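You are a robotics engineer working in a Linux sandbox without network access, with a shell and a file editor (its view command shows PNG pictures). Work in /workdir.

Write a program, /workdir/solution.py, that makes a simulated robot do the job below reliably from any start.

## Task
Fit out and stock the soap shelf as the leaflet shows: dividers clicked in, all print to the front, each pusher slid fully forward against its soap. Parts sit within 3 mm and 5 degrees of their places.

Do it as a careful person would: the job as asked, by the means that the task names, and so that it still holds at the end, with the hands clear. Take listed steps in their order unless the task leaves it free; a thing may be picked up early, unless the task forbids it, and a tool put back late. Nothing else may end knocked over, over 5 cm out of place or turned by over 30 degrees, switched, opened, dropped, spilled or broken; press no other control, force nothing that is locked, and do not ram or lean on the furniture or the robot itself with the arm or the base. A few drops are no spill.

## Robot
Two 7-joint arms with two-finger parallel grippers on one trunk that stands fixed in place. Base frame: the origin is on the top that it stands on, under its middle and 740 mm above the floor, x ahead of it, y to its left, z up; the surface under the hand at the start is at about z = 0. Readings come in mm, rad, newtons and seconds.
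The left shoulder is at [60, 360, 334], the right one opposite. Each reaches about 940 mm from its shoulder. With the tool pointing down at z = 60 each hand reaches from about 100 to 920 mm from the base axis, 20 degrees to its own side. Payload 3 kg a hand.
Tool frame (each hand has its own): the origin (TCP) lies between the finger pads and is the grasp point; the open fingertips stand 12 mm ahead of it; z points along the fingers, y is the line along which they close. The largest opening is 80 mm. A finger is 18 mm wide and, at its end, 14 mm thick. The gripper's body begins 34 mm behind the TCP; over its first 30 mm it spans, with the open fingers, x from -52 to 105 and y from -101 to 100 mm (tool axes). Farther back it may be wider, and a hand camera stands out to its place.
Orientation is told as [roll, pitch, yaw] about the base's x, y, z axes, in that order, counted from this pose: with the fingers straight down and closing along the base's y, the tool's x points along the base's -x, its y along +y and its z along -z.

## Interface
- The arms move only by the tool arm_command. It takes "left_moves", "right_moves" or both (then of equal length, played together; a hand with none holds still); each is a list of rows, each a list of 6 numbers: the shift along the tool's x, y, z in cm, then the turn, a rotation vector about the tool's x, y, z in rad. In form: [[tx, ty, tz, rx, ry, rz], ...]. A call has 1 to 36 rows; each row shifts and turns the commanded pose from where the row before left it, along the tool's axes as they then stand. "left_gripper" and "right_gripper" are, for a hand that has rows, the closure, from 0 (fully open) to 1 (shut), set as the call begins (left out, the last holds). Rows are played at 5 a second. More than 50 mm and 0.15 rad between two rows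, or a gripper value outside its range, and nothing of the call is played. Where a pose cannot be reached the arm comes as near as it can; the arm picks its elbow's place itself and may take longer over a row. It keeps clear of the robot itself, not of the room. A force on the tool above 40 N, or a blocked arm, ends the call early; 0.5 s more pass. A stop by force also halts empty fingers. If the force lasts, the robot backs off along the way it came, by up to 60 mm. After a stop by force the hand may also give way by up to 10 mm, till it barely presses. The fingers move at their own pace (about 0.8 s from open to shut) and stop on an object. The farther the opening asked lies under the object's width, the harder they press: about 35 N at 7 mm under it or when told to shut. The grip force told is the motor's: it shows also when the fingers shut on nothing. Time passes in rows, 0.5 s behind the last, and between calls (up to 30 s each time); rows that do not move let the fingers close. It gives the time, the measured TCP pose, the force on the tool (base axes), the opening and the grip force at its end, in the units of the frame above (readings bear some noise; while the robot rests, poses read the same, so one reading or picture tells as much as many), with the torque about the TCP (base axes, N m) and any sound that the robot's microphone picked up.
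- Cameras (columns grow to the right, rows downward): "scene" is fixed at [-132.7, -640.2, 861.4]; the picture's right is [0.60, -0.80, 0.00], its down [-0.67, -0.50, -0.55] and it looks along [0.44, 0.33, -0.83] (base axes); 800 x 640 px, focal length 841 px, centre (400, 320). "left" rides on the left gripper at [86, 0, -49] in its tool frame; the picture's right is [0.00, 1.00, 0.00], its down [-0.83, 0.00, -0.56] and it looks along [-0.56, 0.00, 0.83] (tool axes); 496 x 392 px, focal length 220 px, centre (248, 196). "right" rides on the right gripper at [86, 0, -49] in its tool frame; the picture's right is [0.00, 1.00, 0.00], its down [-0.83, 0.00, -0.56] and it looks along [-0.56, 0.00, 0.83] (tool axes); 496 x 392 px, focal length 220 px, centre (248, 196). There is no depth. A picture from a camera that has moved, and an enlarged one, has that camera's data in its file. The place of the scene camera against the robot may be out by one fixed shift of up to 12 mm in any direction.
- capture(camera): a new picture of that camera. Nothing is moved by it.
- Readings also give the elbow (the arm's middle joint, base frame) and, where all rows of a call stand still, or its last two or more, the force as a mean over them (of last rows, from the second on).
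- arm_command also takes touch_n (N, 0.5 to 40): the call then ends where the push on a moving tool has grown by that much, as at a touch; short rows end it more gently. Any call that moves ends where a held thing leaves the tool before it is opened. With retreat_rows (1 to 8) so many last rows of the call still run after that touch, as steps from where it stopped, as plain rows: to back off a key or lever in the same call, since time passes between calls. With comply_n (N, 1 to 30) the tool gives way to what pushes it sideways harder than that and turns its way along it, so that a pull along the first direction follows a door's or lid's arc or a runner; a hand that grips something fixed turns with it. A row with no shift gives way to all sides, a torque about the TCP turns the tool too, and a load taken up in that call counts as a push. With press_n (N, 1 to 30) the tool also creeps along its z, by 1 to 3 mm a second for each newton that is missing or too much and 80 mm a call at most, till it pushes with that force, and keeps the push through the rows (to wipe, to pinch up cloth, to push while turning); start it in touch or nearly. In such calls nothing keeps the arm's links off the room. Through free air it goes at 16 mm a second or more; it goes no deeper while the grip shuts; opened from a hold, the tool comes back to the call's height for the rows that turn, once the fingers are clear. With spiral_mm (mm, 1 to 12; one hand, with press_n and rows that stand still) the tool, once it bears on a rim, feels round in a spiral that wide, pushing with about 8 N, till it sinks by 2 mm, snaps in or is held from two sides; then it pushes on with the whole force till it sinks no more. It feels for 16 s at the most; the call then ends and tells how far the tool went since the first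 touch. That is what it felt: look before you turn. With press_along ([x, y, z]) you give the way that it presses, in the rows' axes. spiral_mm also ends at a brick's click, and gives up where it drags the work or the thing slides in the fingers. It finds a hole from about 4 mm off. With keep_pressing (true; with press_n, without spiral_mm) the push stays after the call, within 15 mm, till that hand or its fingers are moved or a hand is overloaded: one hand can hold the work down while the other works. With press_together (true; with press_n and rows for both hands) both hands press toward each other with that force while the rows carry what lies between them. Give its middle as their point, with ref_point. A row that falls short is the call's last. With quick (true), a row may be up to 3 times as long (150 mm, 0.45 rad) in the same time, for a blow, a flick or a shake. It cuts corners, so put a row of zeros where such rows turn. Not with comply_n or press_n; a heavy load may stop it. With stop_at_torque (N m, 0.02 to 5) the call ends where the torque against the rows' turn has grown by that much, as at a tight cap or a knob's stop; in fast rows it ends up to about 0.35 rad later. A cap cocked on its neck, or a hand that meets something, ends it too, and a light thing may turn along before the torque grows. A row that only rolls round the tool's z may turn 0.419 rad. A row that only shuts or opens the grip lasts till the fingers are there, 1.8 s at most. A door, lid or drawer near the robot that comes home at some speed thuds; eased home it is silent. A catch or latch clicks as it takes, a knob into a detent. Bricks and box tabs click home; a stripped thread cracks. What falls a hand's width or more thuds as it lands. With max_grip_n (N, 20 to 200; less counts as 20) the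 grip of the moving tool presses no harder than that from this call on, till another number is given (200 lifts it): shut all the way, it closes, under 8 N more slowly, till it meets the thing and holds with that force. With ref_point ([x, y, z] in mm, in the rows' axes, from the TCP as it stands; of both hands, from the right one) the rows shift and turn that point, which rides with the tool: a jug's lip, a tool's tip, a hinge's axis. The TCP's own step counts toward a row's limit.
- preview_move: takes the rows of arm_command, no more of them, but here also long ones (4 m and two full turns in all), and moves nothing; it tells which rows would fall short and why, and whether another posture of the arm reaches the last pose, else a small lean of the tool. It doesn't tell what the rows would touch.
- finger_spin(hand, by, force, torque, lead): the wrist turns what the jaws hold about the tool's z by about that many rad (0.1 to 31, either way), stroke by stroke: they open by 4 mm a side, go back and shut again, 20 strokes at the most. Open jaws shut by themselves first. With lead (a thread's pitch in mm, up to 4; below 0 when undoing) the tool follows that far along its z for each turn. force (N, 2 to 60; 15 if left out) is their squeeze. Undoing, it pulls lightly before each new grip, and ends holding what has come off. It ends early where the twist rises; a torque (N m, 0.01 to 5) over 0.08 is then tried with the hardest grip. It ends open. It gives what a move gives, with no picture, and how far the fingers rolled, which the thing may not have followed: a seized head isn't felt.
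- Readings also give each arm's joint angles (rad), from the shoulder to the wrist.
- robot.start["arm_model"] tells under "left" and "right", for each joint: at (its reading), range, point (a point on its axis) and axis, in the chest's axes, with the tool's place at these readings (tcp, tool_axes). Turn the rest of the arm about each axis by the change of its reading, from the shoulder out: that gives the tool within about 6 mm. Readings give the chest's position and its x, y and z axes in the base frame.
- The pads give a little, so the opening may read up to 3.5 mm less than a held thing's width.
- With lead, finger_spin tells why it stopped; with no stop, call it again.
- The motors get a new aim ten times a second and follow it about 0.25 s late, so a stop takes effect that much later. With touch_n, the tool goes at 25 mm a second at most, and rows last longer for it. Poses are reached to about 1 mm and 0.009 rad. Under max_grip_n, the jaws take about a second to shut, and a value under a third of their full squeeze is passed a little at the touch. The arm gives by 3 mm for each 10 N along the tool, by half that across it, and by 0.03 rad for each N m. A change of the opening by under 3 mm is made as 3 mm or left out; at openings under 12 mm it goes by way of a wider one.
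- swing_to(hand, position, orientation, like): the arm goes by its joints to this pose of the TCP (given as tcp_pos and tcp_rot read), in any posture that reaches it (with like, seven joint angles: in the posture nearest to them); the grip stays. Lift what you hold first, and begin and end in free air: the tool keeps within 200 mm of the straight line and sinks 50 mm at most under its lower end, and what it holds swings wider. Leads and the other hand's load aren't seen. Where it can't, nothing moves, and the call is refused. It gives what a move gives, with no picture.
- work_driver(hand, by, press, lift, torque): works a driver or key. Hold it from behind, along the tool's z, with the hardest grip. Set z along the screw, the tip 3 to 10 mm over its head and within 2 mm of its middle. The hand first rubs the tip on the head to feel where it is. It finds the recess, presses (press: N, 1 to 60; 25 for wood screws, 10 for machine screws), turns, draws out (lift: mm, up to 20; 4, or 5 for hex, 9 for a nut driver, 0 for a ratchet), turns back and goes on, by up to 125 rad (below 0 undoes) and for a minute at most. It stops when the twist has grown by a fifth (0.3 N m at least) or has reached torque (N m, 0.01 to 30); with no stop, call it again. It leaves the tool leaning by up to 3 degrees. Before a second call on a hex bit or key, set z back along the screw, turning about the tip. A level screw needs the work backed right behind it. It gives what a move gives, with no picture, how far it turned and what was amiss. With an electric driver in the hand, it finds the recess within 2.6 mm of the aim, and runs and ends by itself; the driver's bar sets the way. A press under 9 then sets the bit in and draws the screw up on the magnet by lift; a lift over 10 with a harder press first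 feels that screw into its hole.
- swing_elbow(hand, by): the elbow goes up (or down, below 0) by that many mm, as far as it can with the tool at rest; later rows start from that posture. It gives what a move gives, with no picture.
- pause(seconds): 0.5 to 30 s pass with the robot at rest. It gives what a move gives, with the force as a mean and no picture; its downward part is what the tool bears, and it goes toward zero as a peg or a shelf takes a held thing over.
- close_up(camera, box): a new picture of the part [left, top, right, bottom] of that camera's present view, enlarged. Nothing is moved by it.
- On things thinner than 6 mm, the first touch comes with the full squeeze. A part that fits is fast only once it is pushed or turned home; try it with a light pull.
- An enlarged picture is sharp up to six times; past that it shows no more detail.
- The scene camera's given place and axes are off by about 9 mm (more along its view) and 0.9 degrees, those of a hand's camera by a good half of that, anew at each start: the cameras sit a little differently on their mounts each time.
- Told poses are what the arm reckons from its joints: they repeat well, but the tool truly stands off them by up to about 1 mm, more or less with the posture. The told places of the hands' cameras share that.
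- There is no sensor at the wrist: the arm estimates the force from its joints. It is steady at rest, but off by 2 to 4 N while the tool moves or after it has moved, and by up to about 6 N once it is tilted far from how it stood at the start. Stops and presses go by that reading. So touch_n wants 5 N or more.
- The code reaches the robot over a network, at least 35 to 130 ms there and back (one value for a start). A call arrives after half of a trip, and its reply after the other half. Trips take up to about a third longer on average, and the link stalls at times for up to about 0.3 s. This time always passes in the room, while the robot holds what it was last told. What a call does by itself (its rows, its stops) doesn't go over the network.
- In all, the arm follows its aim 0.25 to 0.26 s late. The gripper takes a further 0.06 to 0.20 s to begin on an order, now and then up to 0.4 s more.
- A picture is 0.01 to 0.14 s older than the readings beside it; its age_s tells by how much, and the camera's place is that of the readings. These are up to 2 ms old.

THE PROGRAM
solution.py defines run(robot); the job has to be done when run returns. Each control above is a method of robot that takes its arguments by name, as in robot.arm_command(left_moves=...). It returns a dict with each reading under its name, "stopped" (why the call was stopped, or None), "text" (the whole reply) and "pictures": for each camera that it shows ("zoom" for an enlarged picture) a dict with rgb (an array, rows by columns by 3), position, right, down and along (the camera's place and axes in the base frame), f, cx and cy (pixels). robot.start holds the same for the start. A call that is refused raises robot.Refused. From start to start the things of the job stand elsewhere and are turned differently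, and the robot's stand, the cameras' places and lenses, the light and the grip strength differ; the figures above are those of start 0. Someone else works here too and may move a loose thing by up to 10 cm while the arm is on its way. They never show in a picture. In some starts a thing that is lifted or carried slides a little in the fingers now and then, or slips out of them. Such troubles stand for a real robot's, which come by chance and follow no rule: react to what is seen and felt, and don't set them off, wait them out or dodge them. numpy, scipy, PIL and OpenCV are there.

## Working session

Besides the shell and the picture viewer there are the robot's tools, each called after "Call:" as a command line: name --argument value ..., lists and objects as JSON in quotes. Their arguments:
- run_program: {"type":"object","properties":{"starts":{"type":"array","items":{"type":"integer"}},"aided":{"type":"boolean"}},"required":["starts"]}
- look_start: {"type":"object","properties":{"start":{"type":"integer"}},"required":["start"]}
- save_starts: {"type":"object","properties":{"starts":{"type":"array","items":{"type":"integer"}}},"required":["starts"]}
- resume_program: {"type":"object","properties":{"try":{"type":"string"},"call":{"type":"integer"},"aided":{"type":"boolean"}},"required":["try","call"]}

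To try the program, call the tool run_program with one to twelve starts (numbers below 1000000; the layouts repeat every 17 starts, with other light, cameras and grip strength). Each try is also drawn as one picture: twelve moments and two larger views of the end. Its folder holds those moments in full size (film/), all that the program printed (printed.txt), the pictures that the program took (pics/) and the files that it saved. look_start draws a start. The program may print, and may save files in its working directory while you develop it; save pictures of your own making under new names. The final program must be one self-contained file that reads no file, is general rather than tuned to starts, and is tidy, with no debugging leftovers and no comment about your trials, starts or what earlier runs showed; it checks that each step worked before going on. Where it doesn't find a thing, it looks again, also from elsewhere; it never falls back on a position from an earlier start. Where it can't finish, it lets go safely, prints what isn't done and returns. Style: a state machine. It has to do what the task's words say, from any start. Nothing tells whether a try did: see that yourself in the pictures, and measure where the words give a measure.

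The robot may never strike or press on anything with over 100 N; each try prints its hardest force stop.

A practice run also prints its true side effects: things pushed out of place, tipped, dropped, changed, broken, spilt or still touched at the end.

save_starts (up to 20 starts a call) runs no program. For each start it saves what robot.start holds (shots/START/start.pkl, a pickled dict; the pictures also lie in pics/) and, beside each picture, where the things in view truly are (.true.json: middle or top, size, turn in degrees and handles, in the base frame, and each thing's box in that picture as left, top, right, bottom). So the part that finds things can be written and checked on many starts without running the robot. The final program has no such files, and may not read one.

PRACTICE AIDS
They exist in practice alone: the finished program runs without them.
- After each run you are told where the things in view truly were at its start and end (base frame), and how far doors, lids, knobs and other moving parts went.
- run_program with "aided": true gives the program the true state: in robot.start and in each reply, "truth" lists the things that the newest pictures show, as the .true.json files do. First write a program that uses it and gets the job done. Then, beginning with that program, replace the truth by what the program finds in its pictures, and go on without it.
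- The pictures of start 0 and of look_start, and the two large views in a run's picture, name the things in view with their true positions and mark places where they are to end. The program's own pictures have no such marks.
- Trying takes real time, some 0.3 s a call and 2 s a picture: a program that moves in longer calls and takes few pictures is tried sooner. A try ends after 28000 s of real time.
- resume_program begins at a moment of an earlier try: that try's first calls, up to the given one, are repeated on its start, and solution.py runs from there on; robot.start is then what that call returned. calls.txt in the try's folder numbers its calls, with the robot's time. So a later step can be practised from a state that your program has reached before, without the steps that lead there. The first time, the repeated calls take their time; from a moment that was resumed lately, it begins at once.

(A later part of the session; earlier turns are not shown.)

```bash
cd /workdir; cat src/50_arms.py src/65_plans.py
```

```text
# -------------------------------------------------------------------------------------- arms

SAFE_Z = 125.0                     # hands and loads travel with their lowest point above this
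SHOULDER_MARGIN = 20.0             # the robot keeps this much more distance from the other shoulder
STILL = [0.0] * 6
RESTS = np.array([[-1.40, -0.60, 0.45, 2.46, 0.30, 1.25, -0.3],     # hand out to the side, with
                  [-0.87, -0.65, 0.00, 2.47, 0.00, 1.30, 0.0],      # the shoulder turned in
                  [-0.30, -0.65, -0.52, 2.47, -0.32, 1.28, 0.3],    # different ways
                  [0.20, -0.72, -0.89, 2.37, -0.56, 1.32, 0.3],
                  [0.50, -0.64, -1.06, 2.23, -0.57, 1.30, 0.3],
                  [0.75, -0.80, -1.16, 2.17, -0.73, 1.42, 0.4]])


def above(tool, height):
    """The pose so far over a tool pose, setting out square to the line along which it closes."""
    return frame(*(height * Z - min(height, 40) * tool[2, 1] * tool[:3, 1])) @ tool


def behind(tool, distance):
    return tool @ frame(z=-distance)


def path_from(tool, length, way=above):
    return [way(tool, part) for part in np.linspace(0, length, int(length / 22) + 2)]


def rows_through(poses):
    return [(step_of(inverse(a) @ b) * (0.1, 0.1, 0.1, 1, 1, 1)).tolist()
            for a, b in zip(poses, poses[1:])]


class Trouble(Exception):
    """A step did not go as it should."""


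class Slip(Trouble):
    """What a hand held has left its fingers."""


class Space:
    """How much room the postures of one arm leave to the things and to the robot itself."""

    def __init__(self, arm, things, on_tool, other_q=None):
        self.chain, self.on_tool = arm.chain, on_tool
        self.solids = Solids([(t.pose, block) for t in things
                              for block in (t.shape.blocks if t.host is None else [t.shape.bounds])])
        other_q = arm.other.q if other_q is None else other_q
        centres, self.other_radii = arm.other.chain.balls(other_q[None], arm.other.balls())
        self.other_centres = centres[0]
        self.other_radii[2] += SHOULDER_MARGIN
        link = np.r_[self.chain.ball_link, np.full(len(on_tool), 7)]
        self.pairs = np.nonzero((link[:, None] >= 5) & (link <= 1)
                                | (link[:, None] == 7) & (link <= 3))
        self.swinging = np.arange(len(link)) >= 4
        self.hand, self.other_hand = link == 7, len(self.chain.ball_link)

    def room(self, q, floor=0.0, hand=True):
        """The least gap of each posture. Without hand, it may near the things and the other hand."""
        centres, radii = self.chain.balls(q, self.on_tool)
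        judged = self.swinging if hand else self.swinging & ~self.hand
        things = np.minimum(self.solids.distance(centres[:, judged]), centres[:, judged, 2] - floor)
        other = cdist(centres.reshape(-1, 3), self.other_centres) - self.other_radii
        other = other.reshape(len(q), len(radii), -1)
        if not hand:
            other[:, self.hand, self.other_hand - 2:] = np.inf
            other[:, self.other_hand - 2:, self.other_hand:] = np.inf
        other = other.min(2)
        a, b = self.pairs
        own = np.linalg.norm(centres[:, a] - centres[:, b], axis=2) - radii[a] - radii[b]
        return np.min([(things - radii[judged]).min(1), (other - radii).min(1) - 28,
                       own.min(1) + 5], 0)

    def lowest(self, q):
        centres, radii = self.chain.balls(q, self.on_tool)
        return (centres[..., 2] - radii).min(1)

    def postures(self, path):
        """Postures at the end of a path of tool poses that rows can follow, and their costs."""
        q = self.chain.solve(path[0])
        cost = np.zeros(len(q))
        for k, pose in enumerate(path):
            if len(q):
                before = q
                q, arrived = self.chain.follow(q, pose)
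                slack, swing = self.chain.slack(q).min(1), abs(q - before).max(1)
                last = k == len(path) - 1
                room = self.room(q, hand=last) if last or k % 3 == 0 else np.full(len(q), 99)
                cost = np.maximum(cost, 3 * ramp(slack, 0.25, 0.03) + 3 * ramp(room, 30, 0)
                                  + 3 * ramp(swing, 0.1, 0.3))
                good = arrived & (slack > 0.03) & (room > 3) & (swing < 0.3)
                q, cost = q[good], cost[good]
        return q, cost + 0.25 * abs(q[:, 4]) + 0.2 * abs(q[:, 2])

    def lift(self, tool, foot, rim):
        """The cost of working at a tool pose, and how far to rise from it before travelling."""
        best = np.inf, None
        for penalty, height in ((0, max(SAFE_Z, rim + 50)), (2, rim + 50), (3.5, rim + 20)):
            if penalty < best[0] and len(self.chain.solve(tool)):
                cost = penalty + self.postures(path_from(tool, height - foot))[1].min(initial=np.inf)
                best = min(best, (cost, height - foot), key=lambda option: option[0])
        return best

    def route(self, start, goal, refused):
        """Postures to swing through, by the shortest free way among random stepping stones."""
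        ends = np.array([start, goal])
        floor = min(SAFE_Z - 25, self.lowest(ends).min() - 20)
        at_ends = self.room(ends, floor) - 2

        def free(q):
            away = abs(q[:, None] - ends).max(2)
            return self.room(q, floor) > np.minimum(25, (at_ends + 40 * away).min(1))

        def passable(a, b):
            line = np.linspace(a, b, int(abs(b - a).max() / 0.03) + 2)
            banned = any(abs(line - q).max(1).min() < 0.15 for q in refused)
            return not banned and free(line[::6]).all() and free(line).all()

        random, stones, known = np.random.default_rng(len(refused)), ends, {}
        for spread in (0.15, 0.3, 0.5, 0.8, 1.2, 0.4):
            new = start + (goal - start) * np.clip(random.uniform(-0.2, 1.2, (120, 1)), 0, 1)
            new = new + random.normal(0, spread, new.shape)
            new = new[self.chain.slack(new).min(1) > 0.08]
            stones = np.r_[stones, new[free(new)][:35]]
            length = np.linalg.norm(stones[:, None] - stones, axis=2) + 0.05
            for edge in (edge for edge, passes in known.items() if not passes):
                length[edge] = length[edge[::-1]] = 0
            for _ in range(150):
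                total, after = dijkstra(length, indices=1, return_predecessors=True)
                if not np.isfinite(total[0]):
                    break
                way = [0]
                while way[-1] != 1:
                    edge = (way[-1], after[way[-1]])
                    if edge not in known:
                        known[edge] = passable(*stones[list(edge)])
                    if not known[edge]:
                        length[edge] = length[edge[::-1]] = 0
                        break
                    way.append(edge[1])
                else:
                    return stones[way]
        return None


class Arm:
    """One arm with its hand and camera: its last readings and its plain moves."""

    def __init__(self, robot, side):
        self.robot, self.side = robot, side
        self.chain, self.camera = Chain(robot.start, side), Camera(robot.start['pictures'][side])
        self.other = self.load = self.grip = None
        self.snapped = False
        self.read(robot.start)
        self.outward = 1 if side == 'left' else -1

    def read(self, reply):
        self.q = np.array(reply[self.side + '_joint angles'], float)
        self.width = reply[self.side + '_gripper_width']
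        self.force = np.array(reply[self.side + '_ft_force'], float)
        roll, pitch, yaw = reply[self.side + '_tcp_rot']
        self.pose = frame(*reply[self.side + '_tcp_pos'], yaw, pitch, roll) @ FINGERS_DOWN

    def heed(self, reply):
        """Take in a reply, and make sure that the hands still hold what they held."""
        stopped = reply['stopped']
        self.snapped |= 'snap' in reply['text']
        DEV.reply(self, reply)  # dev
        if 'left the tool' in reply['text']:
            reply = self.robot.pause(seconds=1.5)
        for arm in (self, self.other):
            arm.read(reply)
        for arm in (self, self.other):
            if arm.load and arm.width < 0.4 * arm.grip.width:
                raise Slip(f'the {arm.load.name} has slipped out of the {arm.side} hand')
        return stopped

    def balls(self, width=None, shape=None, seat=None):
        """The hand and what it holds as balls in the tool frame: as now, or as planned."""
        if width is None:
            width = self.width
            shape, seat = (self.load.shape, self.load.seat) if self.load else (None, None)
        if shape is None:
            return hand_balls(width)
        held = shape.balls()
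        return np.r_[hand_balls(width), np.c_[apply(seat, held[:, :3]), held[:, 3]]]

    def rest_for(self, pose):
        """The nearest resting posture that leaves the other hand room above a pose."""
        busy = [(*pose[:2, 3], z) for z in (150, 250, 350, 450)]
        centres, radii = self.chain.balls(RESTS, hand_balls(0))
        radii[2] += SHOULDER_MARGIN
        room = (np.linalg.norm(centres[:, :, None] - busy, axis=3).min(2) - radii).min(1)
        return RESTS[(np.minimum(room, 170) - 5 * abs(RESTS - self.q).max(1)).argmax()]

    def command(self, rows, **options):
        return self.heed(self.robot.arm_command(**{self.side + '_moves': rows}, **options))

    def glide(self, target, pace=30.0, **options):
        """Move the tool straight to a pose, by so many mm a row. Tells why it stopped, if so."""
        distance, angle = apart(self.pose, target)
        count = min(34, int(max(distance / pace, angle / 0.1)) + 1)
        rows = rows_through([between(self.pose, target, k / count) for k in range(count + 1)])
        stopped = self.command(rows + [STILL] * 2, **options)
        DEV.glide(self, target, stopped, options)  # dev
        return stopped

    def move(self, target, pace=30.0):
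        """Glide through free air."""
        if self.glide(target, pace) or apart(self.pose, target)[0] > 5:
            raise Trouble(f'the {self.side} hand did not get where it should')

    def can_follow(self, path):
        moves = {self.side + '_moves': rows_through([self.pose, *path])}
        text = self.robot.preview_move(**moves)['text']
        if 'every row is in reach' not in text: DEV.log('   preview', text[:200])  # dev
        return 'every row is in reach' in text

    def jaws(self, width, force=200):
        closure = float(np.clip(1 - width / 80, 0, 1))
        self.command([STILL] * 7, max_grip_n=force, **{self.side + '_gripper': closure})

    def swing(self, q, pose):
        angles = np.array(angles_of(pose @ FINGERS_DOWN))
        stopped = self.heed(self.robot.swing_to(hand=self.side, position=pose[:3, 3].tolist(),
                                                orientation=angles.tolist(), like=q.tolist()))
        DEV.swing(self, q, pose, stopped)  # dev
        if stopped:
            raise Trouble(f'the {self.side} arm was stopped on its way')

    def astray(self, q):
        """Whether some link is far from where that posture has it."""
        here, there = self.chain.balls(np.array([self.q, q]), hand_balls(0))[0][:, 4:]
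        return np.linalg.norm(here - there, axis=1).max() > 45

    def travel(self, things, goal, pose):
        """Swing to a posture, round the things, in hops short enough to keep to the route."""
        space, refused = Space(self, things, self.balls()), []
        for _ in range(6):
            way = space.route(self.q, goal, refused)
            if way is None:
                return False
            hops = [q for a, b in zip(way, way[1:])
                    for q in np.linspace(a, b, int(abs(b - a).max() / 0.9) + 2)[1:]]
            for q in hops:
                halfway = (self.q + q) / 2
                try:
                    self.swing(q, pose if q is hops[-1] else self.chain.tool_pose(q))
                except self.robot.Refused as why:
                    DEV.refused(self, space, why, q)  # dev
                    refused.append(halfway)
                    break
                if self.astray(q):
                    break
            else:
                return True
        return False

    def look(self, points=None, box=None):
        """A picture of the hand's camera: whole, or enlarged to some points or a box."""
        if points is not None:
            box = self.camera.window(self.pose, points)
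        if box is None or box[2] - box[0] > 0.9 * self.camera.size[0]:
            picture = self.robot.capture(camera=self.side)['pictures'][self.side]
        else:
            picture = self.robot.close_up(camera=self.side, box=box)['pictures']['zoom']
        in_the_way = hand_shape(self.width, camera=False).placed(self.pose) + self.other.blocks()
        return View(picture, self.camera, self.pose[:3, 3], in_the_way)

    def blocks(self):
        centres, radii = self.chain.balls(self.q[None], np.zeros((0, 4)))
        links = [(frame(*c), 0.85 * r * np.tile((-1, 1), 3)) for c, r in zip(centres[0], radii)]
        return links + hand_shape(self.width).placed(self.pose)

    def look_widely(self):
        """The whole view, as four enlarged pictures that overlap a little."""
        width, height = self.camera.size
        w, h = int(0.53 * width), int(0.53 * height)
        return [self.look(box=[int(x), int(y), int(x + w), int(y + h)])
                for x in (0, width - w) for y in (0, height - h)]


# ------------------------------------------------------------------- the leaflet and the grips

class Place:
    """Where the leaflet wants a part: its seat in the shelf, and the height at which it enters."""

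    def __init__(self, name, shape, x, y, z, rim, flavour=None):
        self.name, self.shape, self.flavour = name, shape, flavour
        self.seat, self.rim, self.part = frame(x, y, z), rim, None

    def takes(self, part):
        return (part.shape, part.flavour) == (self.shape, self.flavour)

    def fill(self, part, shelf):
        self.part, part.seat, part.host = part, self.seat, shelf

    def filled(self):
        return self.part is not None and self.part.seat is self.seat


def leaflet_steps():
    """The places in the leaflet's order. Within one list the order is free."""
    def boxes(x, which):
        return [Place(f'{which} {f} soap', BOX, x, y, RUNNER_Z, 64, f) for f, y in LANE_Y.items()]

    def tickets(*flavours):
        return [Place(f'{f} ticket', TICKET, TICKET_X, LANE_Y[f], SEAT_Z, STRIP_Z, f)
                for f in flavours]

    return [[Place('divider', DIVIDER, 0, y, SEAT_Z, RAIL_Z) for y in DIVIDER_Y],
            [Place('front stop', STOP, STOP_X, y, SEAT_Z, RAIL_Z) for y in LANE_Y.values()],
            boxes(LANE_FRONT + 20, 'first'), boxes(LANE_FRONT + 76, 'second'),
            [Place(f'{f} pusher', PUSHER, LANE_FRONT + 64, y, RUNNER_Z, None, f)
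             for f, y in LANE_Y.items()],
            tickets('rose', 'ocean'), tickets('lemon'),
            [Place('sign', SIGN, SIGN_X, 0, SEAT_Z, RAIL_Z)]]


class Grip:
    """One way of holding a part: the tool's pose in the part's frame, and the openings it needs.

    Grips of one kind differ only by a shift. A pinch takes a plate that lies flat by its edges.
    """

    def __init__(self, tool, width, overlap, kind, cost, pinch, gentle):
        self.tool, self.width, self.overlap = tool, width, overlap
        self.kind, self.cost, self.pinch, self.force = kind, cost, pinch, 20 if gentle else 200
        self.wide, self.loose = (width + 14, width + 9) if width < 10 else (width + 16, width + 7)

    def at(self, seat):
        """This grip as it has turned out, with the part at that seat in the hand."""
        grip = copy.copy(self)
        grip.tool, grip.kind = inverse(seat), ('as it is', *self.kind)
        return grip

    def squared(self, seat):
        """A part's seat in the hand after the fingers have squared it up between them."""
        return nudge(step_of(seat @ self.tool) * (1, 0, 1, 0, 1, 0)) @ inverse(self.tool)


def block_grips(shape, block, up, across):
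    """Grips that come onto one face of a block and close along one of its axes."""
    limits = np.reshape(block, (3, 2))
    face = np.eye(4)
    face[:3, :3] = np.column_stack([np.cross(up, across), across, -up])
    length, width, depth = np.diff(limits)[:, 0] @ abs(face[:3, :3])
    face[:3, 3] = limits.mean(1) + up * depth / 2
    pinch, edgewise = depth < 10, shape is not BOX and width > 10
    if pinch:
        overlaps = {13: 0.5, 8: 0.7, 5: 1, 2.6: 2}
    else:
        overlaps = {TICKET: {13: 0, 9: 1, 5: 2, 4: 2.5}, BOX: {24: 0, 17: 1}}.get(shape, {21: 0, 15: 0.8, 10: 1.8})
    leans = (5, 10, 17, 26) if shape is TICKET and not pinch else (12, 24, 36)
    asides = () if length < 10 else (25, 50) if length > 100 else (length / 2 - 7 if pinch else length / 4,)
    leans, asides = ((0, *values, *np.negative(values)) for values in (leans, asides))
    for overlap, lean, aside in itertools.product(overlaps, leans, asides):
        tip = overlap - pinch * 9 * abs(np.sin(np.radians(lean)))
        if tip > 0.5:
            tool = behind(face @ frame(aside, 0, tip, pitch=np.radians(lean)), 12)
            cost = (overlaps[overlap] + abs(lean) / (5 if overlap < 3 else 18) + abs(aside) / 15
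                    + 2 * (width > 55) + 1.5 * (edgewise != (shape is TICKET)))
            grip = Grip(tool, round(width), overlap, (*up, *across, lean), cost, pinch, edgewise)
            grip.label = '%s/%s o%g l%d a%d' % (*('zyx.XYZ'[int(v @ (1, 2, 3)) + 3] for v in (up, across)), overlap, lean, aside)  # dev
            yield grip


@functools.cache
def grips(shape):
    """All the ways in which a part may be held, the best liked first."""
    blocks = [(-72, 72, -1.5, 1.5, 2, 52)] if shape is DIVIDER else shape.blocks
    axes = [*np.eye(3), *-np.eye(3)]
    every = [grip for block, up, across in itertools.product(blocks, axes, axes)
             if up @ across == 0 and np.subtract(block[1::2], block[0::2]) @ abs(across) < 60
             for grip in block_grips(shape, block, up, across)]
    if len(shape.blocks) > 1 or shape is BOX:
        every = [g for g in every if gap(shape, [np.eye(4)], [(hand_shape(g.width + 5), g.tool)]) > 2]
    return sorted(every, key=lambda grip: grip.cost)


@functools.cache
def hands_agree(giving, taking):
    """Whether one hand can take a part from the other, and that one then draw back."""
    if giving.tool[:3, 2] @ taking.tool[:3, 2] > 0.55:
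        return False
    giver, taker = hand_shape(giving.loose), hand_shape(taking.wide)
    return (gap(taker, [behind(taking.tool, back) for back in (0, 15, 35)], [(giver, giving.tool)]) > 4
            and gap(giver, [behind(giving.tool, back) for back in (15, 35)], [(taker, taking.tool)]) > 4)


Leg = collections.namedtuple('Leg', 'cost arm grip opening short lift')
HAND_OVER_COST, PASSES = 6.0, (1, 2, 3)


class Planner:
    """The ways of bringing a part to its place: in one hand, or passed from hand to hand.

    A leg is one hand's work at one end, 'take' or 'give'. Where the fingers have no room beside a
    seated ticket, they give it so many mm short of its seat.
    """

    def __init__(self, arms, busy, things, part, goal, rim, barred):
        self.arms, self.busy, self.things, self.part, self.barred = arms, busy, things, part, barred
        self.poses = {'take': part.pose, 'give': goal}
        lies_on = part.host.shape.height if part.stands() and part.host else part.shape.foot(part.pose)
        self.rims = {'take': lies_on, 'give': rim}
        self.fits, self.efforts, self.best_legs = {}, {}, {}

    def room(self, tool, opening, heights):
        hand, poses = hand_shape(opening), [above(tool, height) for height in heights]
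        near = [(t.shape, t.pose) for t in self.things
                if Solids(t.shape.placed(t.pose)).distance(tool[:3, 3] + 50 * Z) < 170]
        return min(hand.foot(poses[0]), gap(hand, poses, near) if near else np.inf)

    def fit(self, end, grip):
        """Cost, opening and shortfall with which the hand has room at one end; None if it has none."""
        tool = self.poses[end] @ grip.tool
        if tool[2, 2] > -0.62:
            return None
        if end == 'take':
            for penalty, opening in ((0, grip.wide), (1.5, grip.loose)):
                room = self.room(tool, opening, (2.5 * grip.pinch, 12, 25, 50, 75))
                if room > 1.8:
                    return penalty + 3 * ramp(room, 8, 2), opening, 0
        elif self.room(tool, grip.loose, (7 if self.part.shape is TICKET else 0, 30, 60)) > 0.8:
            short = next(s for s in range(8) if self.room(tool, grip.loose, (s,)) > 0.8)
            return short / 3, grip.loose, short
        return None

    def leg(self, end, arm, grip):
        if (end, arm, grip.kind) in self.barred:
            return None
        if (end, grip) not in self.fits:
            self.fits[end, grip] = self.fit(end, grip)
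        if self.fits[end, grip] is None:
            return None
        cost, opening, short = self.fits[end, grip]
        key, pose, shape = (end, arm, grip.kind, grip.overlap), self.poses[end], self.part.shape
        if key not in self.efforts:
            space = Space(arm, self.things, arm.balls(grip.wide, shape, inverse(grip.tool)),
                          arm.other.rest_for(pose))
            self.efforts[key] = space.lift(pose @ grip.tool, shape.foot(pose), self.rims[end])
        effort, lift = self.efforts[key]
        return Leg(cost + effort, arm, grip, opening, short, lift) if lift else None

    def direct(self):
        """The cost and the legs of the best way in one hand."""
        best = np.inf, []
        for grip, arm in itertools.product(grips(self.part.shape), self.arms):
            cost, legs = grip.cost + 0.4 * (arm is not self.busy), []
            for end in ('take', 'give'):
                tilted = (self.poses['give'] @ grip.tool)[2, 2] > -0.62
                leg = None if tilted or cost + 1 > best[0] else self.leg(end, arm, grip)
                cost, legs = cost + (leg.cost if leg else np.inf), legs + [leg]
            if cost < best[0]:
                best = cost, legs
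        return best

    def legs(self, end, arm):
        """The best legs of an arm at one end."""
        if (end, arm) not in self.best_legs:
            found = self.best_legs[end, arm] = []
            for grip in grips(self.part.shape):
                if len(found) >= 30 and grip.cost > found[0][0] + 1:
                    break
                leg = self.leg(end, arm, grip)
                if leg:
                    bisect.insort(found, (grip.cost + leg.cost, leg), key=lambda entry: entry[0])
        return self.best_legs[end, arm][:40]

    def onward(self, arm, grip, passes):
        """The cost and the legs of the best way from a hold to the place with so many hand-overs."""
        def agrees(taking):
            return ('pass', grip.kind, taking.kind) not in self.barred and hands_agree(grip, taking)

        if not self.legs('give', arm.other if passes % 2 else arm):
            return np.inf, []
        if passes == 1:
            return next(((HAND_OVER_COST + cost, [leg]) for cost, leg in self.legs('give', arm.other)
                         if agrees(leg.grip)), (np.inf, []))
        for firm in (g for g in grips(self.part.shape) if g.kind[-1] == 0 and g.overlap > 7 and agrees(g)):
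            cost, legs = self.onward(arm.other, firm, passes - 1)
            if legs:
                return HAND_OVER_COST + firm.cost + cost, [Leg(0, arm.other, firm, firm.wide, 0, 0), *legs]
        return np.inf, []

    def relayed(self):
        """The cost and the legs of the best way with hand-overs."""
        takes = sorted((entry for arm in self.arms for entry in self.legs('take', arm)),
                       key=lambda entry: entry[0])
        best = np.inf, []
        for passes, (cost, leg) in itertools.product(PASSES, takes):
            if cost + HAND_OVER_COST * passes + 1 < best[0]:
                more, legs = self.onward(leg.arm, leg.grip, passes)
                if cost + more < best[0]:
                    best = cost + more, [leg] + legs
        return best


def viewpoint(target, distance, yaw, lean):
    """The tool pose from which the camera has a point in the clear part of its view."""
    pose = frame(yaw=yaw, pitch=np.radians(lean)) @ FINGERS_DOWN
    pose[:3, 3] = target - pose[:3, :3] @ ((86, 0, -49) + distance * np.array([-0.34, 0, 0.94]))
    return pose


def meetings(giver, tools, things):
    """Poses of a held part at which the other hand can come to one of these tool poses on it.

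    Each is given as the giver's posture and pose and that tool pose, the most comfortable first.
    """
    random, taker, own = np.random.default_rng(0), giver.other, inverse(giver.load.seat)
    solids, found = Solids(blocks_of(things)), []
    things = things + [unseen(0, 740, -700, 700, 80)]
    for _ in range(400):
        tool = tools[random.integers(len(tools))]
        half = np.arccos(np.clip(own[:3, 2] @ tool[:3, 2], -1, 1)) / 2
        facing = turn(X, np.array([-half, half]) * giver.outward) @ -Z
        rot = Rotation.align_vectors(facing, [own[:3, 2], tool[:3, 2]] + random.normal(0, 0.05, (2, 3)))[0]
        pose = frame(*random.uniform((280, -200, 200), (480, 200, 350)),
                     *random.uniform(-1, 1, 3) * (0.9, 0.6, 0.7))
        pose = pose @ nudge(np.r_[0, 0, 0, rot.as_rotvec()]) @ frame(*-giver.load.shape.middle)
        giver_space = Space(giver, things, giver.balls(), taker.rest_for(pose))
        postures, costs = giver_space.postures(path_from(pose @ own, 90, behind)[::-1])
        if len(costs):
            q = postures[costs.argmin()]
            taker_space = Space(taker, things, taker.balls(), q)
            more = taker_space.postures(path_from(pose @ tool, 110, behind))[1].min(initial=np.inf)
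            over_things = ramp(solids.distance(pose[:3, 3] * (1, 1, 0)), 120, 0)
            if np.isfinite(more):
                found.append((costs.min() + more + 2 * over_things + pose[2, 3] / 150, q, pose @ own, tool))
        if len(found) == 12:
            break
    DEV.log('   meetings', _, [round(float(f[0]), 1) for f in found])  # dev
    return [entry[1:] for entry in sorted(found, key=lambda entry: entry[0])]
```

```bash
cd /workdir; cat src/45_fallen.py; cat dev/hooks.py; cat dev/brief.sh
```

```text
def paints_of(thing):
    """The paints that a thing shows, its own first."""
    return {DIVIDER: ['white', 'slate'], STOP: ['slate', 'white'], SIGN: ['red', 'white', 'rose'],
            BOX: [thing.flavour, 'white', 'slate'], TICKET: [thing.flavour, 'white'],
            PUSHER: ['orange', 'red'], RACK: [], HOLDER: [], STAND: []
            }.get(thing.shape, ['white', 'slate'])


class Hunt:
    """The search for a part in any pose, by the patches of its paint that nothing else explains."""

    def __init__(self, views, part, things):
        self.views, self.shape = views, part.shape
        self.blocks = blocks_of(things)
        self.maps = [self.votes(view, part, things) for view in views]

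    def votes(self, view, part, things):
        """Pictures of the known things' depth, and of what speaks for (+1) or against the part."""
        paint, owners = paints_of(part)[0], [t for t in things for _ in t.shape.blocks]
        depth, number = view.render(self.blocks + view.hands)
        hands = len(view.hands)
        alike = [paint in paints_of(t) for t in owners] + [True] * hands + [False]
        printed = [t.shape is LEAFLET or t.shape is BOX and t.flavour == paint for t in owners]
        printed = np.array(printed + [False] * (hands + 1))
        surface = np.array([k + 1 if t.shape is SHELF else 0 for k, t in enumerate(owners)]
                           + [0] * (hands + 1))
        patches = view.cue('patches')
        counts = np.zeros((patches.max() + 1, len(surface)))
        np.add.at(counts, (patches, surface[number]), np.array(alike)[number])
        explained = counts.max(1) > 0.75 * np.bincount(patches.ravel())
        nearest = ndimage.distance_transform_edt(patches == 0, return_indices=True)[1]
        news = np.float32(~explained[patches[tuple(nearest)]] & ~printed[number])
        own = view.cue(paint)
        if part.shape in (BOX, TICKET, SIGN):
            print_on_it = cv2.dilate(own * news, np.ones((15, 15), np.uint8)) * view.cue('white')
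            own = np.maximum(view.cue('whole ' + paint), print_on_it)
        return cv2.erode(depth, np.ones((3, 3), np.uint8)), own * (1 + 1.2 * news) - 1.2

    def lookup(self, k, local, votes):
        """The votes at points in a camera's frame, and whether the points are in sight."""
        view, z = self.views[k], np.maximum(local[..., 2], 1)
        u, v = ((local[..., j] * np.float32(view.f) / z + np.float32(view.centre[j] + 0.5)) for j in (0, 1))
        inside = (u > 0) & (u < view.size[0]) & (v > 0) & (v < view.size[1])
        pixel = np.int32(v * inside) * view.size[0] + np.int32(u * inside)
        return votes.ravel()[pixel], inside & (z < self.maps[k][0].ravel()[pixel] + 3)

    def blurred(self, width, around):
        """The pictures of the votes, smoothed over so many mm at that point."""
        return [cv2.GaussianBlur(votes, (0, 0), np.clip(
                    width * view.f / np.linalg.norm(around - view.pose[:3, 3]), 0.5, 12))
                for view, (_, votes) in zip(self.views, self.maps)]

    def seeds(self, around, reach, count):
        """The points in space that most of the views speak for."""
        grid = np.mgrid[-reach:reach:7, -reach:reach:7, 2:120:9].reshape(3, -1).T + around * (1, 1, 0)
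        total, seen = np.zeros((2, len(grid)))
        for k, votes in enumerate(self.blurred(5, around)):
            vote, sight = self.lookup(k, np.float32(apply(inverse(self.views[k].pose), grid)), votes)
            total, seen = total + vote * sight, seen + sight
        worth, found = total / (seen + 1), []
        for _ in range(count):
            best = grid[worth.argmax()]
            found.append(best)
            worth[np.linalg.norm(grid - best, axis=1) < 28] = -9
        return np.array(found)

    def worth(self, rots, middles, blurred, solids):
        """How much the votes speak for each pose, less for sinking into things or floating."""
        points, normals = self.shape.skin
        points, total = points - np.float32(self.shape.middle), 0
        for k, votes in enumerate(blurred):
            seat = np.float32(inverse(self.views[k].pose))
            turned, shifts = (seat[:3, :3] @ rots).swapaxes(1, 2), np.float32(apply(seat, middles))
            area = np.maximum(-times(turned, unit(shifts)) @ normals.T, 0)
            vote, sight = self.lookup(k, points @ turned + shifts[:, None], votes)
            total += (area * vote * sight).sum(1)
        outer = np.r_[points[::6], np.float32(self.shape.corners - self.shape.middle) * 0.9]
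        outer = outer @ rots.swapaxes(1, 2) + middles[:, None]
        gap = np.minimum(solids.distance(outer), outer[..., 2])
        return (total / len(blurred) / (abs(normals).sum(0).max() / 2)
                - 0.03 * np.clip(-gap, 0, 3).mean(1) - 0.01 * np.maximum(gap.min(1) - 5, 0))

    def roam(self, seeds, solids):
        """Poses that start in all attitudes at the seeds and improve by ever smaller random steps."""
        random, size = np.random.default_rng(0), np.linalg.norm(self.shape.high - self.shape.low)
        square = Rotation.create_group('O').as_matrix()[random.integers(24, size=1600)]
        rots = np.float32(np.r_[turn(Z, random.uniform(0, 7, 1600)) @ square,
                                Rotation.from_quat(random.normal(size=(800, 4))).as_matrix()])
        middles = np.float32(seeds[random.integers(len(seeds), size=2400)]
                             + random.normal(0, size / 8, (2400, 3)) * (1, 1, 0.3))
        for scale in (1, 0.8, 0.6, 0.45, 0.3, 0.2, 0.15, 0.1, 0.05, 0.03):
            keep, brood = int(4 + 66 * scale), int(min(30 / scale, 100))
            blurred = self.blurred(4 * scale, seeds[0])
            best = np.argsort(-self.worth(rots, middles, blurred, solids))[:keep]
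            noise = random.normal(0, scale, (keep * brood, 6)) * (random.random((keep * brood, 6)) < 0.5)
            noise[::brood] = 0
            turns = np.float32(Rotation.from_rotvec(noise[:, 3:] * 0.35).as_matrix())
            rots = turns @ rots[best].repeat(brood, 0)
            middles = middles[best].repeat(brood, 0) + np.float32(noise[:, :3] * size / 7)
            worth = self.worth(rots, middles, blurred, solids).reshape(keep, brood)
            best = worth.argmax(1) + brood * np.arange(keep)
            rots, middles = rots[best], middles[best]
        poses = np.tile(np.eye(4), (len(rots), 1, 1))
        poses[:, :3, :3], poses[:, :3, 3] = orthonormal(np.float64(rots)), middles
        return list(poses @ frame(*-self.shape.middle))

    def run(self, around, reach, guesses):
        """The likeliest pose near a point or at one of the guesses, or None if none is likely."""
        shape, seeds = self.shape, self.seeds(around, reach, 4)
        spots = np.array([*seeds, *(pose[:3, 3] for pose in guesses)])
        near = Solids(self.blocks).gaps(spots).min(0) < np.linalg.norm(shape.high - shape.low)
        solids = Solids([TABLE] + list(itertools.compress(self.blocks, near)))
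        poses = self.roam(seeds, solids)
        if shape is STOP:
            poses += [pose @ frame(y=23, z=23, roll=np.pi / 2) for pose in poses[:2]]
        fits = [Fit(self.views, shape, pose, (5, 5, 5, 0.12, 0.12, 0.12), self.blocks, shape.middle)
                for pose in poses + guesses]
        poses = np.float32([fit.pose @ frame(*shape.middle) for fit in fits])
        worth = self.worth(poses[:, :3, :3], poses[:, :3, 3], self.blurred(0.3, seeds[0]), solids)
        support = np.array([fit.support for fit in fits])
        best = (worth + support * ramp(worth, 0, 0.1)).argmax()
        DEV.log('   hunt', [(round(float(s), 2), round(float(f), 2)) for s, f in zip(worth, support)])  # dev
        DEV.fit('hunt', fits[best])  # dev
        return fits[best].pose if worth[best] > 0.06 and support[best] > 0.55 else None


import pickle as _pk, time as _time, os as _os
from PIL import Image as _Image, ImageDraw as _Draw
np.set_printoptions(precision=2, suppress=True, linewidth=200)
class _Dev:
    n = 0; t = 0.0; truth = None; live = False; calls = 0; opts = {}; quiet = False
    def start(s, robot):
        s.live = True; s.t0 = _time.time(); s.robot = robot
        s.truth = robot.start.get('truth')
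        _pk.dump(robot.start, open('start.pkl', 'wb'))
    def log(s, *a):
        if not s.live:
            if not s.quiet: print(*a)
            return
        with open('log.txt', 'a') as f: print(*a, file=f)
    def reply(s, arm, r):
        s.t = r['time_s']; s.calls += 1
        keep = [l for l in r['text'].split('\n') if not l.startswith(('left_', 'right_', 'time_s', 'chest', 'left joints', 'right joints')) and l.strip()]
        s.text = ' | '.join(keep)
    def glide(s, arm, target, stopped, options):
        e = arm.pose[:3, 3] - target[:3, 3]; r = Rotation.from_matrix(arm.pose[:3, :3] @ target[:3, :3].T).as_rotvec() * 1e3
        s.log('    glide', arm.side[0], target[:3, 3].round(1), 'err', e.round(1), r.round(), 'F', arm.force.round(), 'w', arm.width, options or '', s.text.replace('the force on the tool changed by as much as was asked', 'TOUCH').split('; the commanded')[0][:200])
    def swing(s, arm, q, pose, stopped):
        dq = abs(arm.q - q).max()
        if dq > 0.05 or stopped or len(s.text) > 150: s.log('    swing', arm.side[0], pose[:3, 3].round(), q, 'dq %.2f' % dq, stopped or '', s.text[:250])
    def refused(s, arm, space, why, q):
        c, r = arm.chain.balls(q[None], space.on_tool); d = cdist(c[0], space.other_centres) - space.other_radii - r[:, None]
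        s.log('refused', str(why)[:24], arm.side[0], arm.q, q, 'other', arm.other.q, 'room %.0f' % space.room(q[None])[0], 'gap %.0f' % d.min(), [int(k) for k in np.unravel_index(d.argmin(), d.shape)])
    def verdict(s, job):
        try: s.robot.capture(camera='scene')
        except Exception: pass
        r = s.robot.capture(camera='scene'); T = r.get('truth')
        if not T: return
        _pk.dump(T, open('end_truth.pkl', 'wb')); out = []; shelf = job.scene.shelf.pose
        for step in job.steps:
            for pl in step:
                if pl.shape is PUSHER: continue
                kind = {DIVIDER: 'divider', STOP: 'front stop', SIGN: 'sign', BOX: '%s soap box' % pl.flavour, TICKET: '%s soap ticket' % pl.flavour}[pl.shape]
                seat = pl.seat.copy()
                if pl.shape is BOX: seat[0, 3] = -56 if 'first' in pl.name else -24
                want = apply(shelf @ seat, pl.shape.middle); c = [t for t in T if kind in t['name'] and 'centre' in t]
                t = min(c, key=lambda t: np.linalg.norm(t['centre'] - want)) if c else None
                if t is None or np.linalg.norm(t['centre'] - want) > 25: out.append(pl.name + ' ?'); continue
                d = t['centre'] - want; yaw = (t['yaw'] + 90 - np.degrees(yaw_of(shelf)) + 180) % 360 - 180
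                if pl.shape in (DIVIDER, STOP): yaw = (yaw + 90) % 180 - 90
                if np.linalg.norm(d) > 2.4 or t['tilt'] > 3 or abs(yaw) > 3: out.append('%s %s tilt %s yaw %.0f' % (pl.name, d.round(1), t['tilt'], yaw))
        s.log('VERDICT', out)
    def state(s, job, state):
        s.log('== %s  call %d t=%.0f real=%.0f' % (state.__name__, s.count, s.t, _time.time() - getattr(s, 't0', 0)))
        if s.live and state.__name__ not in ('survey', 'calibrate', 'take_stock'): _snapshot(job, state)
    def found(s, thing, pose):
        if pose is not None and thing.shape in (DIVIDER, STOP, SIGN, BOX, TICKET) and thing.seat is not None: s.held(thing)
        s.log('  found', thing.name, None if pose is None else (pose[:3, 3].round(1), round(float(np.degrees(yaw_of(pose))), 1)))
    def pack(s, v):
        return dict(rgb=v.rgb, tool=v.tool, f=v.f, centre=v.centre, hands=v.hands, mount=v.camera.mount, table=v.camera.table)
    def fit(s, name, fit, save=True):
        s.n += 1
        s.log('   fit %03d' % s.n, name, 'sup %.2f n %d' % (fit.support, fit.visible), 'd', fit.change[:3], (fit.change[3:] * 1e3).round(1))
        if s.live and save:
            shape = [k for k, v in globals().items() if v is fit.shape]
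            _pk.dump(dict(views=[s.pack(v) for v in fit.views], shape=shape[0] if shape else None, guess=fit.guess, pose=fit.pose, spread=fit.spread, blocks=fit.blocks, pivot=fit.pivot,
                          points=fit.shape.points, ways=fit.shape.ways, own=fit.shape.placed(np.eye(4))), open('f%03d_%s.pkl' % (s.n, name.replace(' ', '_')), 'wb'))
    def true_of(s, part):
        kind = {DIVIDER: 'divider', STOP: 'front stop', SIGN: 'sign', BOX: '%s soap box' % part.flavour, TICKET: '%s soap ticket' % part.flavour}[part.shape]
        c = [t for t in s.truth or [] if kind in t['name'] and 'centre' in t]
        return min(c, key=lambda t: np.linalg.norm(t['centre'] - part.middle())) if c else None
    def held(s, part):
        t = s.true_of(part)
        if t:
            d = (t['centre'] - part.middle()) @ part.pose[:3, :3]
            s.log('   TRUE', part.name, 'd', d.round(1), 'tilt', t['tilt'], 'believed %.1f' % np.degrees(np.arccos(min(1, part.pose[2, 2]))), 'OFF' if np.linalg.norm(d) > 2.5 else '')
    def offset(s, job): return np.eye(4)
    def look(s, name, job, arm, part, pose):
        if s.opts.get('looks'):
            s.fit(name, Fit([arm.look(apply(pose, part.shape.corners))], part.shape, pose, (2, 2, 1, .02, .02, .02), job.scene.near(pose, part), pivot=(inverse(pose) @ arm.pose)[:3, 3]))
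    def views(s, name, views):
        if s.live: _pk.dump(dict(views=[s.pack(v) for v in views]), open('v_%s.pkl' % name, 'wb'))
    def scene(s, job):
        s.views('survey', job.views)
        if s.live: _pk.dump([(t.name, t.pose) for t in job.scene.things()], open('scene.pkl', 'wb'))
DEV = _Dev()

class _Counting:
    def __init__(s, robot): s._r = robot; s.start = robot.start; s.Refused = robot.Refused
    def __getattr__(s, name):
        f = getattr(s._r, name)
        def call(*a, **k):
            DEV.count += 1
            r = f(*a, **k)
            if 'truth' in r and r['truth']: DEV.truth = r['truth']
            return r
        return call
DEV.count = 0
def _named():
    return {id(v): k for k, v in globals().items() if isinstance(v, (type, Shape)) and not k.startswith('_') and getattr(v, '__module__', '').split('.')[0] not in ('scipy', 'builtins')}
def _snapshot(job, state):
    names = _named()
    class P(_pk.Pickler):
        def persistent_id(s, o):
            if isinstance(o, _Counting): return 'ROBOT'
            if isinstance(o, View): return 'NONE'
            return names.get(id(o))
    with open('s%04d_%s.pkl' % (DEV.count, state.__name__), 'wb') as f: P(f).dump((job, state.__name__, DEV.count, DEV.n))
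def _restore(path, robot):
    class U(_pk.Unpickler):
        def persistent_load(s, k): return robot if k == 'ROBOT' else None if k == 'NONE' else globals()[k]
    job, name, DEV.count, DEV.n = U(open(path, 'rb')).load()
    return job, name
def run(robot):
    DEV.start(robot); robot = _Counting(robot)
    if 'resume' in DEV.opts:
        job, name = _restore(DEV.opts['resume'], robot)
        for k, v in DEV.opts.get('set', {}).items(): setattr(job, k, v)
        if 'script' in DEV.opts: return DEV.opts['script'](job)
        job.run(getattr(job, DEV.opts.get('state', name)))
    else:
        job = Job(robot)
        if 'script' in DEV.opts:
            state = job.survey
            while state != job.next_step: state = state()
            return DEV.opts['script'](job)
        job.run(job.survey)
    DEV.verdict(job)
_print = print
def print(*a, **k):
    if DEV.live and 'file' not in k:
        DEV.log('PRINT', *a)
        if not str(a[0]).endswith('trying again'): _print(*a)
    else: _print(*a, **k)
#!/bin/bash
# brief.sh RUNPREFIX
for d in /workdir/runs/$1*; do echo "## $(basename $d) $(grep '^==' $d/log.txt | tail -1 | cut -c3-) refused $(grep -c '^refused' $d/log.txt) handovers $(grep -c '^== hand_over' $d/log.txt)"
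grep -E "TROUBLE|STUCK|SLID|VERDICT|PRINT Not|^== show" $d/log.txt | cut -c1-${2:-260} | uniq -c | sed 's/^ *1 /  /' | head -${3:-14}; done
```

```bash
cd /workdir; grep -v -e refused -e '^ *swing' runs/030_start4/log.txt | grep -n -e 'plan ' -e TROUBLE -e onward -e STATE -e 'preview' | sed -n '1,400p' | cut -c1-200 | awk 'NR>95 && NR<150'
```

```text
1455:   preview left hand would fall short: row 1, 2, 3 (row 1: the arm would meet the robot's body; short by 18.0 mm and 0.0 rad; no clear posture reaches the last pose from here; it does with the to
1456:   preview left hand would fall short: row 1, 2, 3 (row 1: the arm would meet the robot's body; short by 19.0 mm and 0.0 rad; no clear posture reaches the last pose from here; it does with the to
1457:   preview left hand would fall short: row 1, 2, 3 (row 1: the arm would meet the robot's body; short by 20.0 mm and 0.0 rad; no clear posture reaches the last pose from here; it does with the to
1458:   preview left hand would fall short: row 1, 2, 3 (row 1: the arm would meet the robot's body; short by 19.0 mm and 0.0 rad; no clear posture reaches the last pose from here; it does with the to
1464:TROUBLE the ocean ticket cannot be put in as it is held
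1487:  plan ocean ticket [178.  40.] ocean ticket cost 18.6 [('right', 'x/y o2.6 l0 a-9', 0, 125), ('left', 'Z/y o5 l0 a0', 6, 61)]
1502:  onward [('left', 'Z/y o5 l0 a0', 6, 61)]
1516:   preview left hand would fall short: row 1, 2, 3 (row 1: the arm would meet the robot's body; short by 11.0 mm and 0.0 rad; no clear posture reaches the last pose from here; it does with the to
1517:   preview left hand would fall short: row 1, 2, 3 (row 1: the arm would meet the robot's body; short by 9.0 mm and 0.0 rad; no clear posture reaches the last pose from here; it does with the too
1518:   preview left hand would fall short: row 1, 2, 3 (row 1: the arm would meet the robot's body; short by 9.0 mm and 0.0 rad; no clear posture reaches the last pose from here; it does with the too
1519:   preview left hand would fall short: row 1, 2, 3 (row 1: the arm would meet the robot's body; short by 10.0 mm and 0.0 rad; no clear posture reaches the last pose from here; it does with the to
1525:TROUBLE the ocean ticket cannot be put in as it is held
1548:  plan ocean ticket [185.  40.] ocean ticket cost 18.7 [('right', 'X/y o2.6 l0 a9', 0, 125), ('left', 'Z/y o5 l0 a0', 6, 61)]
1573:  onward [('left', 'Z/y o5 l0 a0', 6, 61)]
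1587:   preview left hand would fall short: row 1, 2, 3 (row 1: the arm would meet the robot's body; short by 17.0 mm and 0.0 rad; no clear posture reaches the last pose from here; it does with the to
1588:   preview left hand would fall short: row 1, 2, 3 (row 1: the arm would meet the robot's body; short by 16.0 mm and 0.0 rad; no clear posture reaches the last pose from here; it does with the to
1589:   preview left hand would fall short: row 1, 2, 3 (row 1: the arm would meet the robot's body; short by 16.0 mm and 0.0 rad; no clear posture reaches the last pose from here; it does with the to
1590:   preview left hand would fall short: row 1, 2, 3 (row 1: the arm would meet the robot's body; short by 18.0 mm and 0.0 rad; no clear posture reaches the last pose from here; it does with the to
1596:TROUBLE the ocean ticket cannot be put in as it is held
1619:  plan ocean ticket [184.  41.] ocean ticket cost 18.7 [('right', 'X/y o2.6 l0 a9', 0, 125), ('left', 'Z/y o5 l0 a0', 6, 61)]
1644:  onward [('left', 'Z/y o5 l0 a0', 6, 61)]
1659:   preview left hand would fall short: row 1, 2, 3 (row 1: the arm would meet the robot's body; short by 8.0 mm and 0.0 rad; no clear posture reaches the last pose from here; it does with the too
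1660:   preview left hand would fall short: row 1, 2, 3 (row 1: the arm would meet the robot's body; short by 4.0 mm and 0.0 rad; no clear posture reaches the last pose from here; it does with the too
1661:   preview left hand would fall short: row 1, 2, 3 (row 1: the arm would meet the robot's body; short by 10.0 mm and 0.0 rad; no clear posture reaches the last pose from here; it does with the to
1667:TROUBLE the ocean ticket cannot be put in as it is held
1690:  plan ocean ticket [179.  40.] ocean ticket cost 18.6 [('right', 'x/y o2.6 l0 a-9', 0, 125), ('left', 'Z/y o5 l0 a0', 6, 61)]
1705:  onward [('left', 'Z/y o5 l0 a0', 6, 61)]
1719:   preview left hand would fall short: row 1, 2, 3 (row 1: the arm would meet the robot's body; short by 11.0 mm and 0.0 rad; no clear posture reaches the last pose from here; it does with the to
1720:   preview left hand would fall short: row 1, 2, 3 (row 1: the arm would meet the robot's body; short by 10.0 mm and 0.0 rad; no clear posture reaches the last pose from here; it does with the to
1721:   preview left hand would fall short: row 1, 2, 3 (row 1: the arm would meet the robot's body; short by 11.0 mm and 0.0 rad; no clear posture reaches the last pose from here; it does with the to
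1722:   preview left hand would fall short: row 1, 2, 3 (row 1: the arm would meet the robot's body; short by 11.0 mm and 0.0 rad; no clear posture reaches the last pose from here; it does with the to
1728:TROUBLE the ocean ticket cannot be put in as it is held
1751:  plan ocean ticket [177.  40.] ocean ticket cost 18.6 [('right', 'x/y o2.6 l0 a-9', 0, 125), ('left', 'Z/y o5 l0 a0', 6, 61)]
1761:TROUBLE the fingers did not close on the ocean ticket
1784:  plan ocean ticket [177.  40.] ocean ticket cost 18.6 [('right', 'x/y o2.6 l0 a-9', 0, 125), ('left', 'Z/y o5 l0 a0', 6, 61)]
1799:  onward [('left', 'Z/y o5 l0 a0', 6, 61)]
1813:   preview left hand would fall short: row 1, 2, 3 (row 1: the arm would meet the robot's body; short by 17.0 mm and 0.0 rad; no clear posture reaches the last pose from here; it does with the to
1814:   preview left hand would fall short: row 1, 2, 3 (row 1: the arm would meet the robot's body; short by 17.0 mm and 0.0 rad; no clear posture reaches the last pose from here; it does with the to
1815:   preview left hand would fall short: row 1, 2, 3 (row 1: the arm would meet the robot's body; short by 16.0 mm and 0.0 rad; no clear posture reaches the last pose from here; it does with the to
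1821:TROUBLE the ocean ticket cannot be put in as it is held
1844:  plan ocean ticket [177.  41.] ocean ticket cost 18.6 [('right', 'x/y o2.6 l0 a-9', 0, 125), ('left', 'Z/y o5 l0 a0', 6, 61)]
1859:  onward [('left', 'Z/y o5 l0 a0', 6, 61)]
1873:   preview left hand would fall short: row 1, 2, 3 (row 1: the arm would meet the robot's body; short by 11.0 mm and 0.0 rad; no clear posture reaches the last pose from here; it does with the to
1874:   preview left hand would fall short: row 1, 2, 3 (row 1: the arm would meet the robot's body; short by 10.0 mm and 0.0 rad; no clear posture reaches the last pose from here; it does with the to
1875:   preview left hand would fall short: row 1, 2, 3 (row 1: the arm would meet the robot's body; short by 10.0 mm and 0.0 rad; no clear posture reaches the last pose from here; it does with the to
1876:   preview left hand would fall short: row 1, 2, 3 (row 1: the arm would meet the robot's body; short by 11.0 mm and 0.0 rad; no clear posture reaches the last pose from here; it does with the to
1882:TROUBLE the ocean ticket cannot be put in as it is held
1905:  plan ocean ticket [177.  41.] ocean ticket cost 18.6 [('right', 'x/y o2.6 l0 a-9', 0, 125), ('left', 'Z/y o5 l0 a0', 6, 61)]
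1920:  onward [('left', 'Z/y o5 l0 a0', 6, 61)]
1934:   preview left hand would fall short: row 1, 2, 3 (row 1: the arm would meet the robot's body; short by 16.0 mm and 0.0 rad; no clear posture reaches the last pose from here; it does with the to
1935:   preview left hand would fall short: row 1, 2, 3 (row 1: the arm would meet the robot's body; short by 17.0 mm and 0.0 rad; no clear posture reaches the last pose from here; it does with the to
1936:   preview left hand would fall short: row 1, 2, 3 (row 1: the arm would meet the robot's body; short by 16.0 mm and 0.0 rad; no clear posture reaches the last pose from here; it does with the to
1942:TROUBLE the ocean ticket cannot be put in as it is held
1965:  plan ocean ticket [177.  39.] ocean ticket cost 18.6 [('right', 'x/y o2.6 l0 a-9', 0, 125), ('left', 'Z/y o5 l0 a0', 6, 61)]
```

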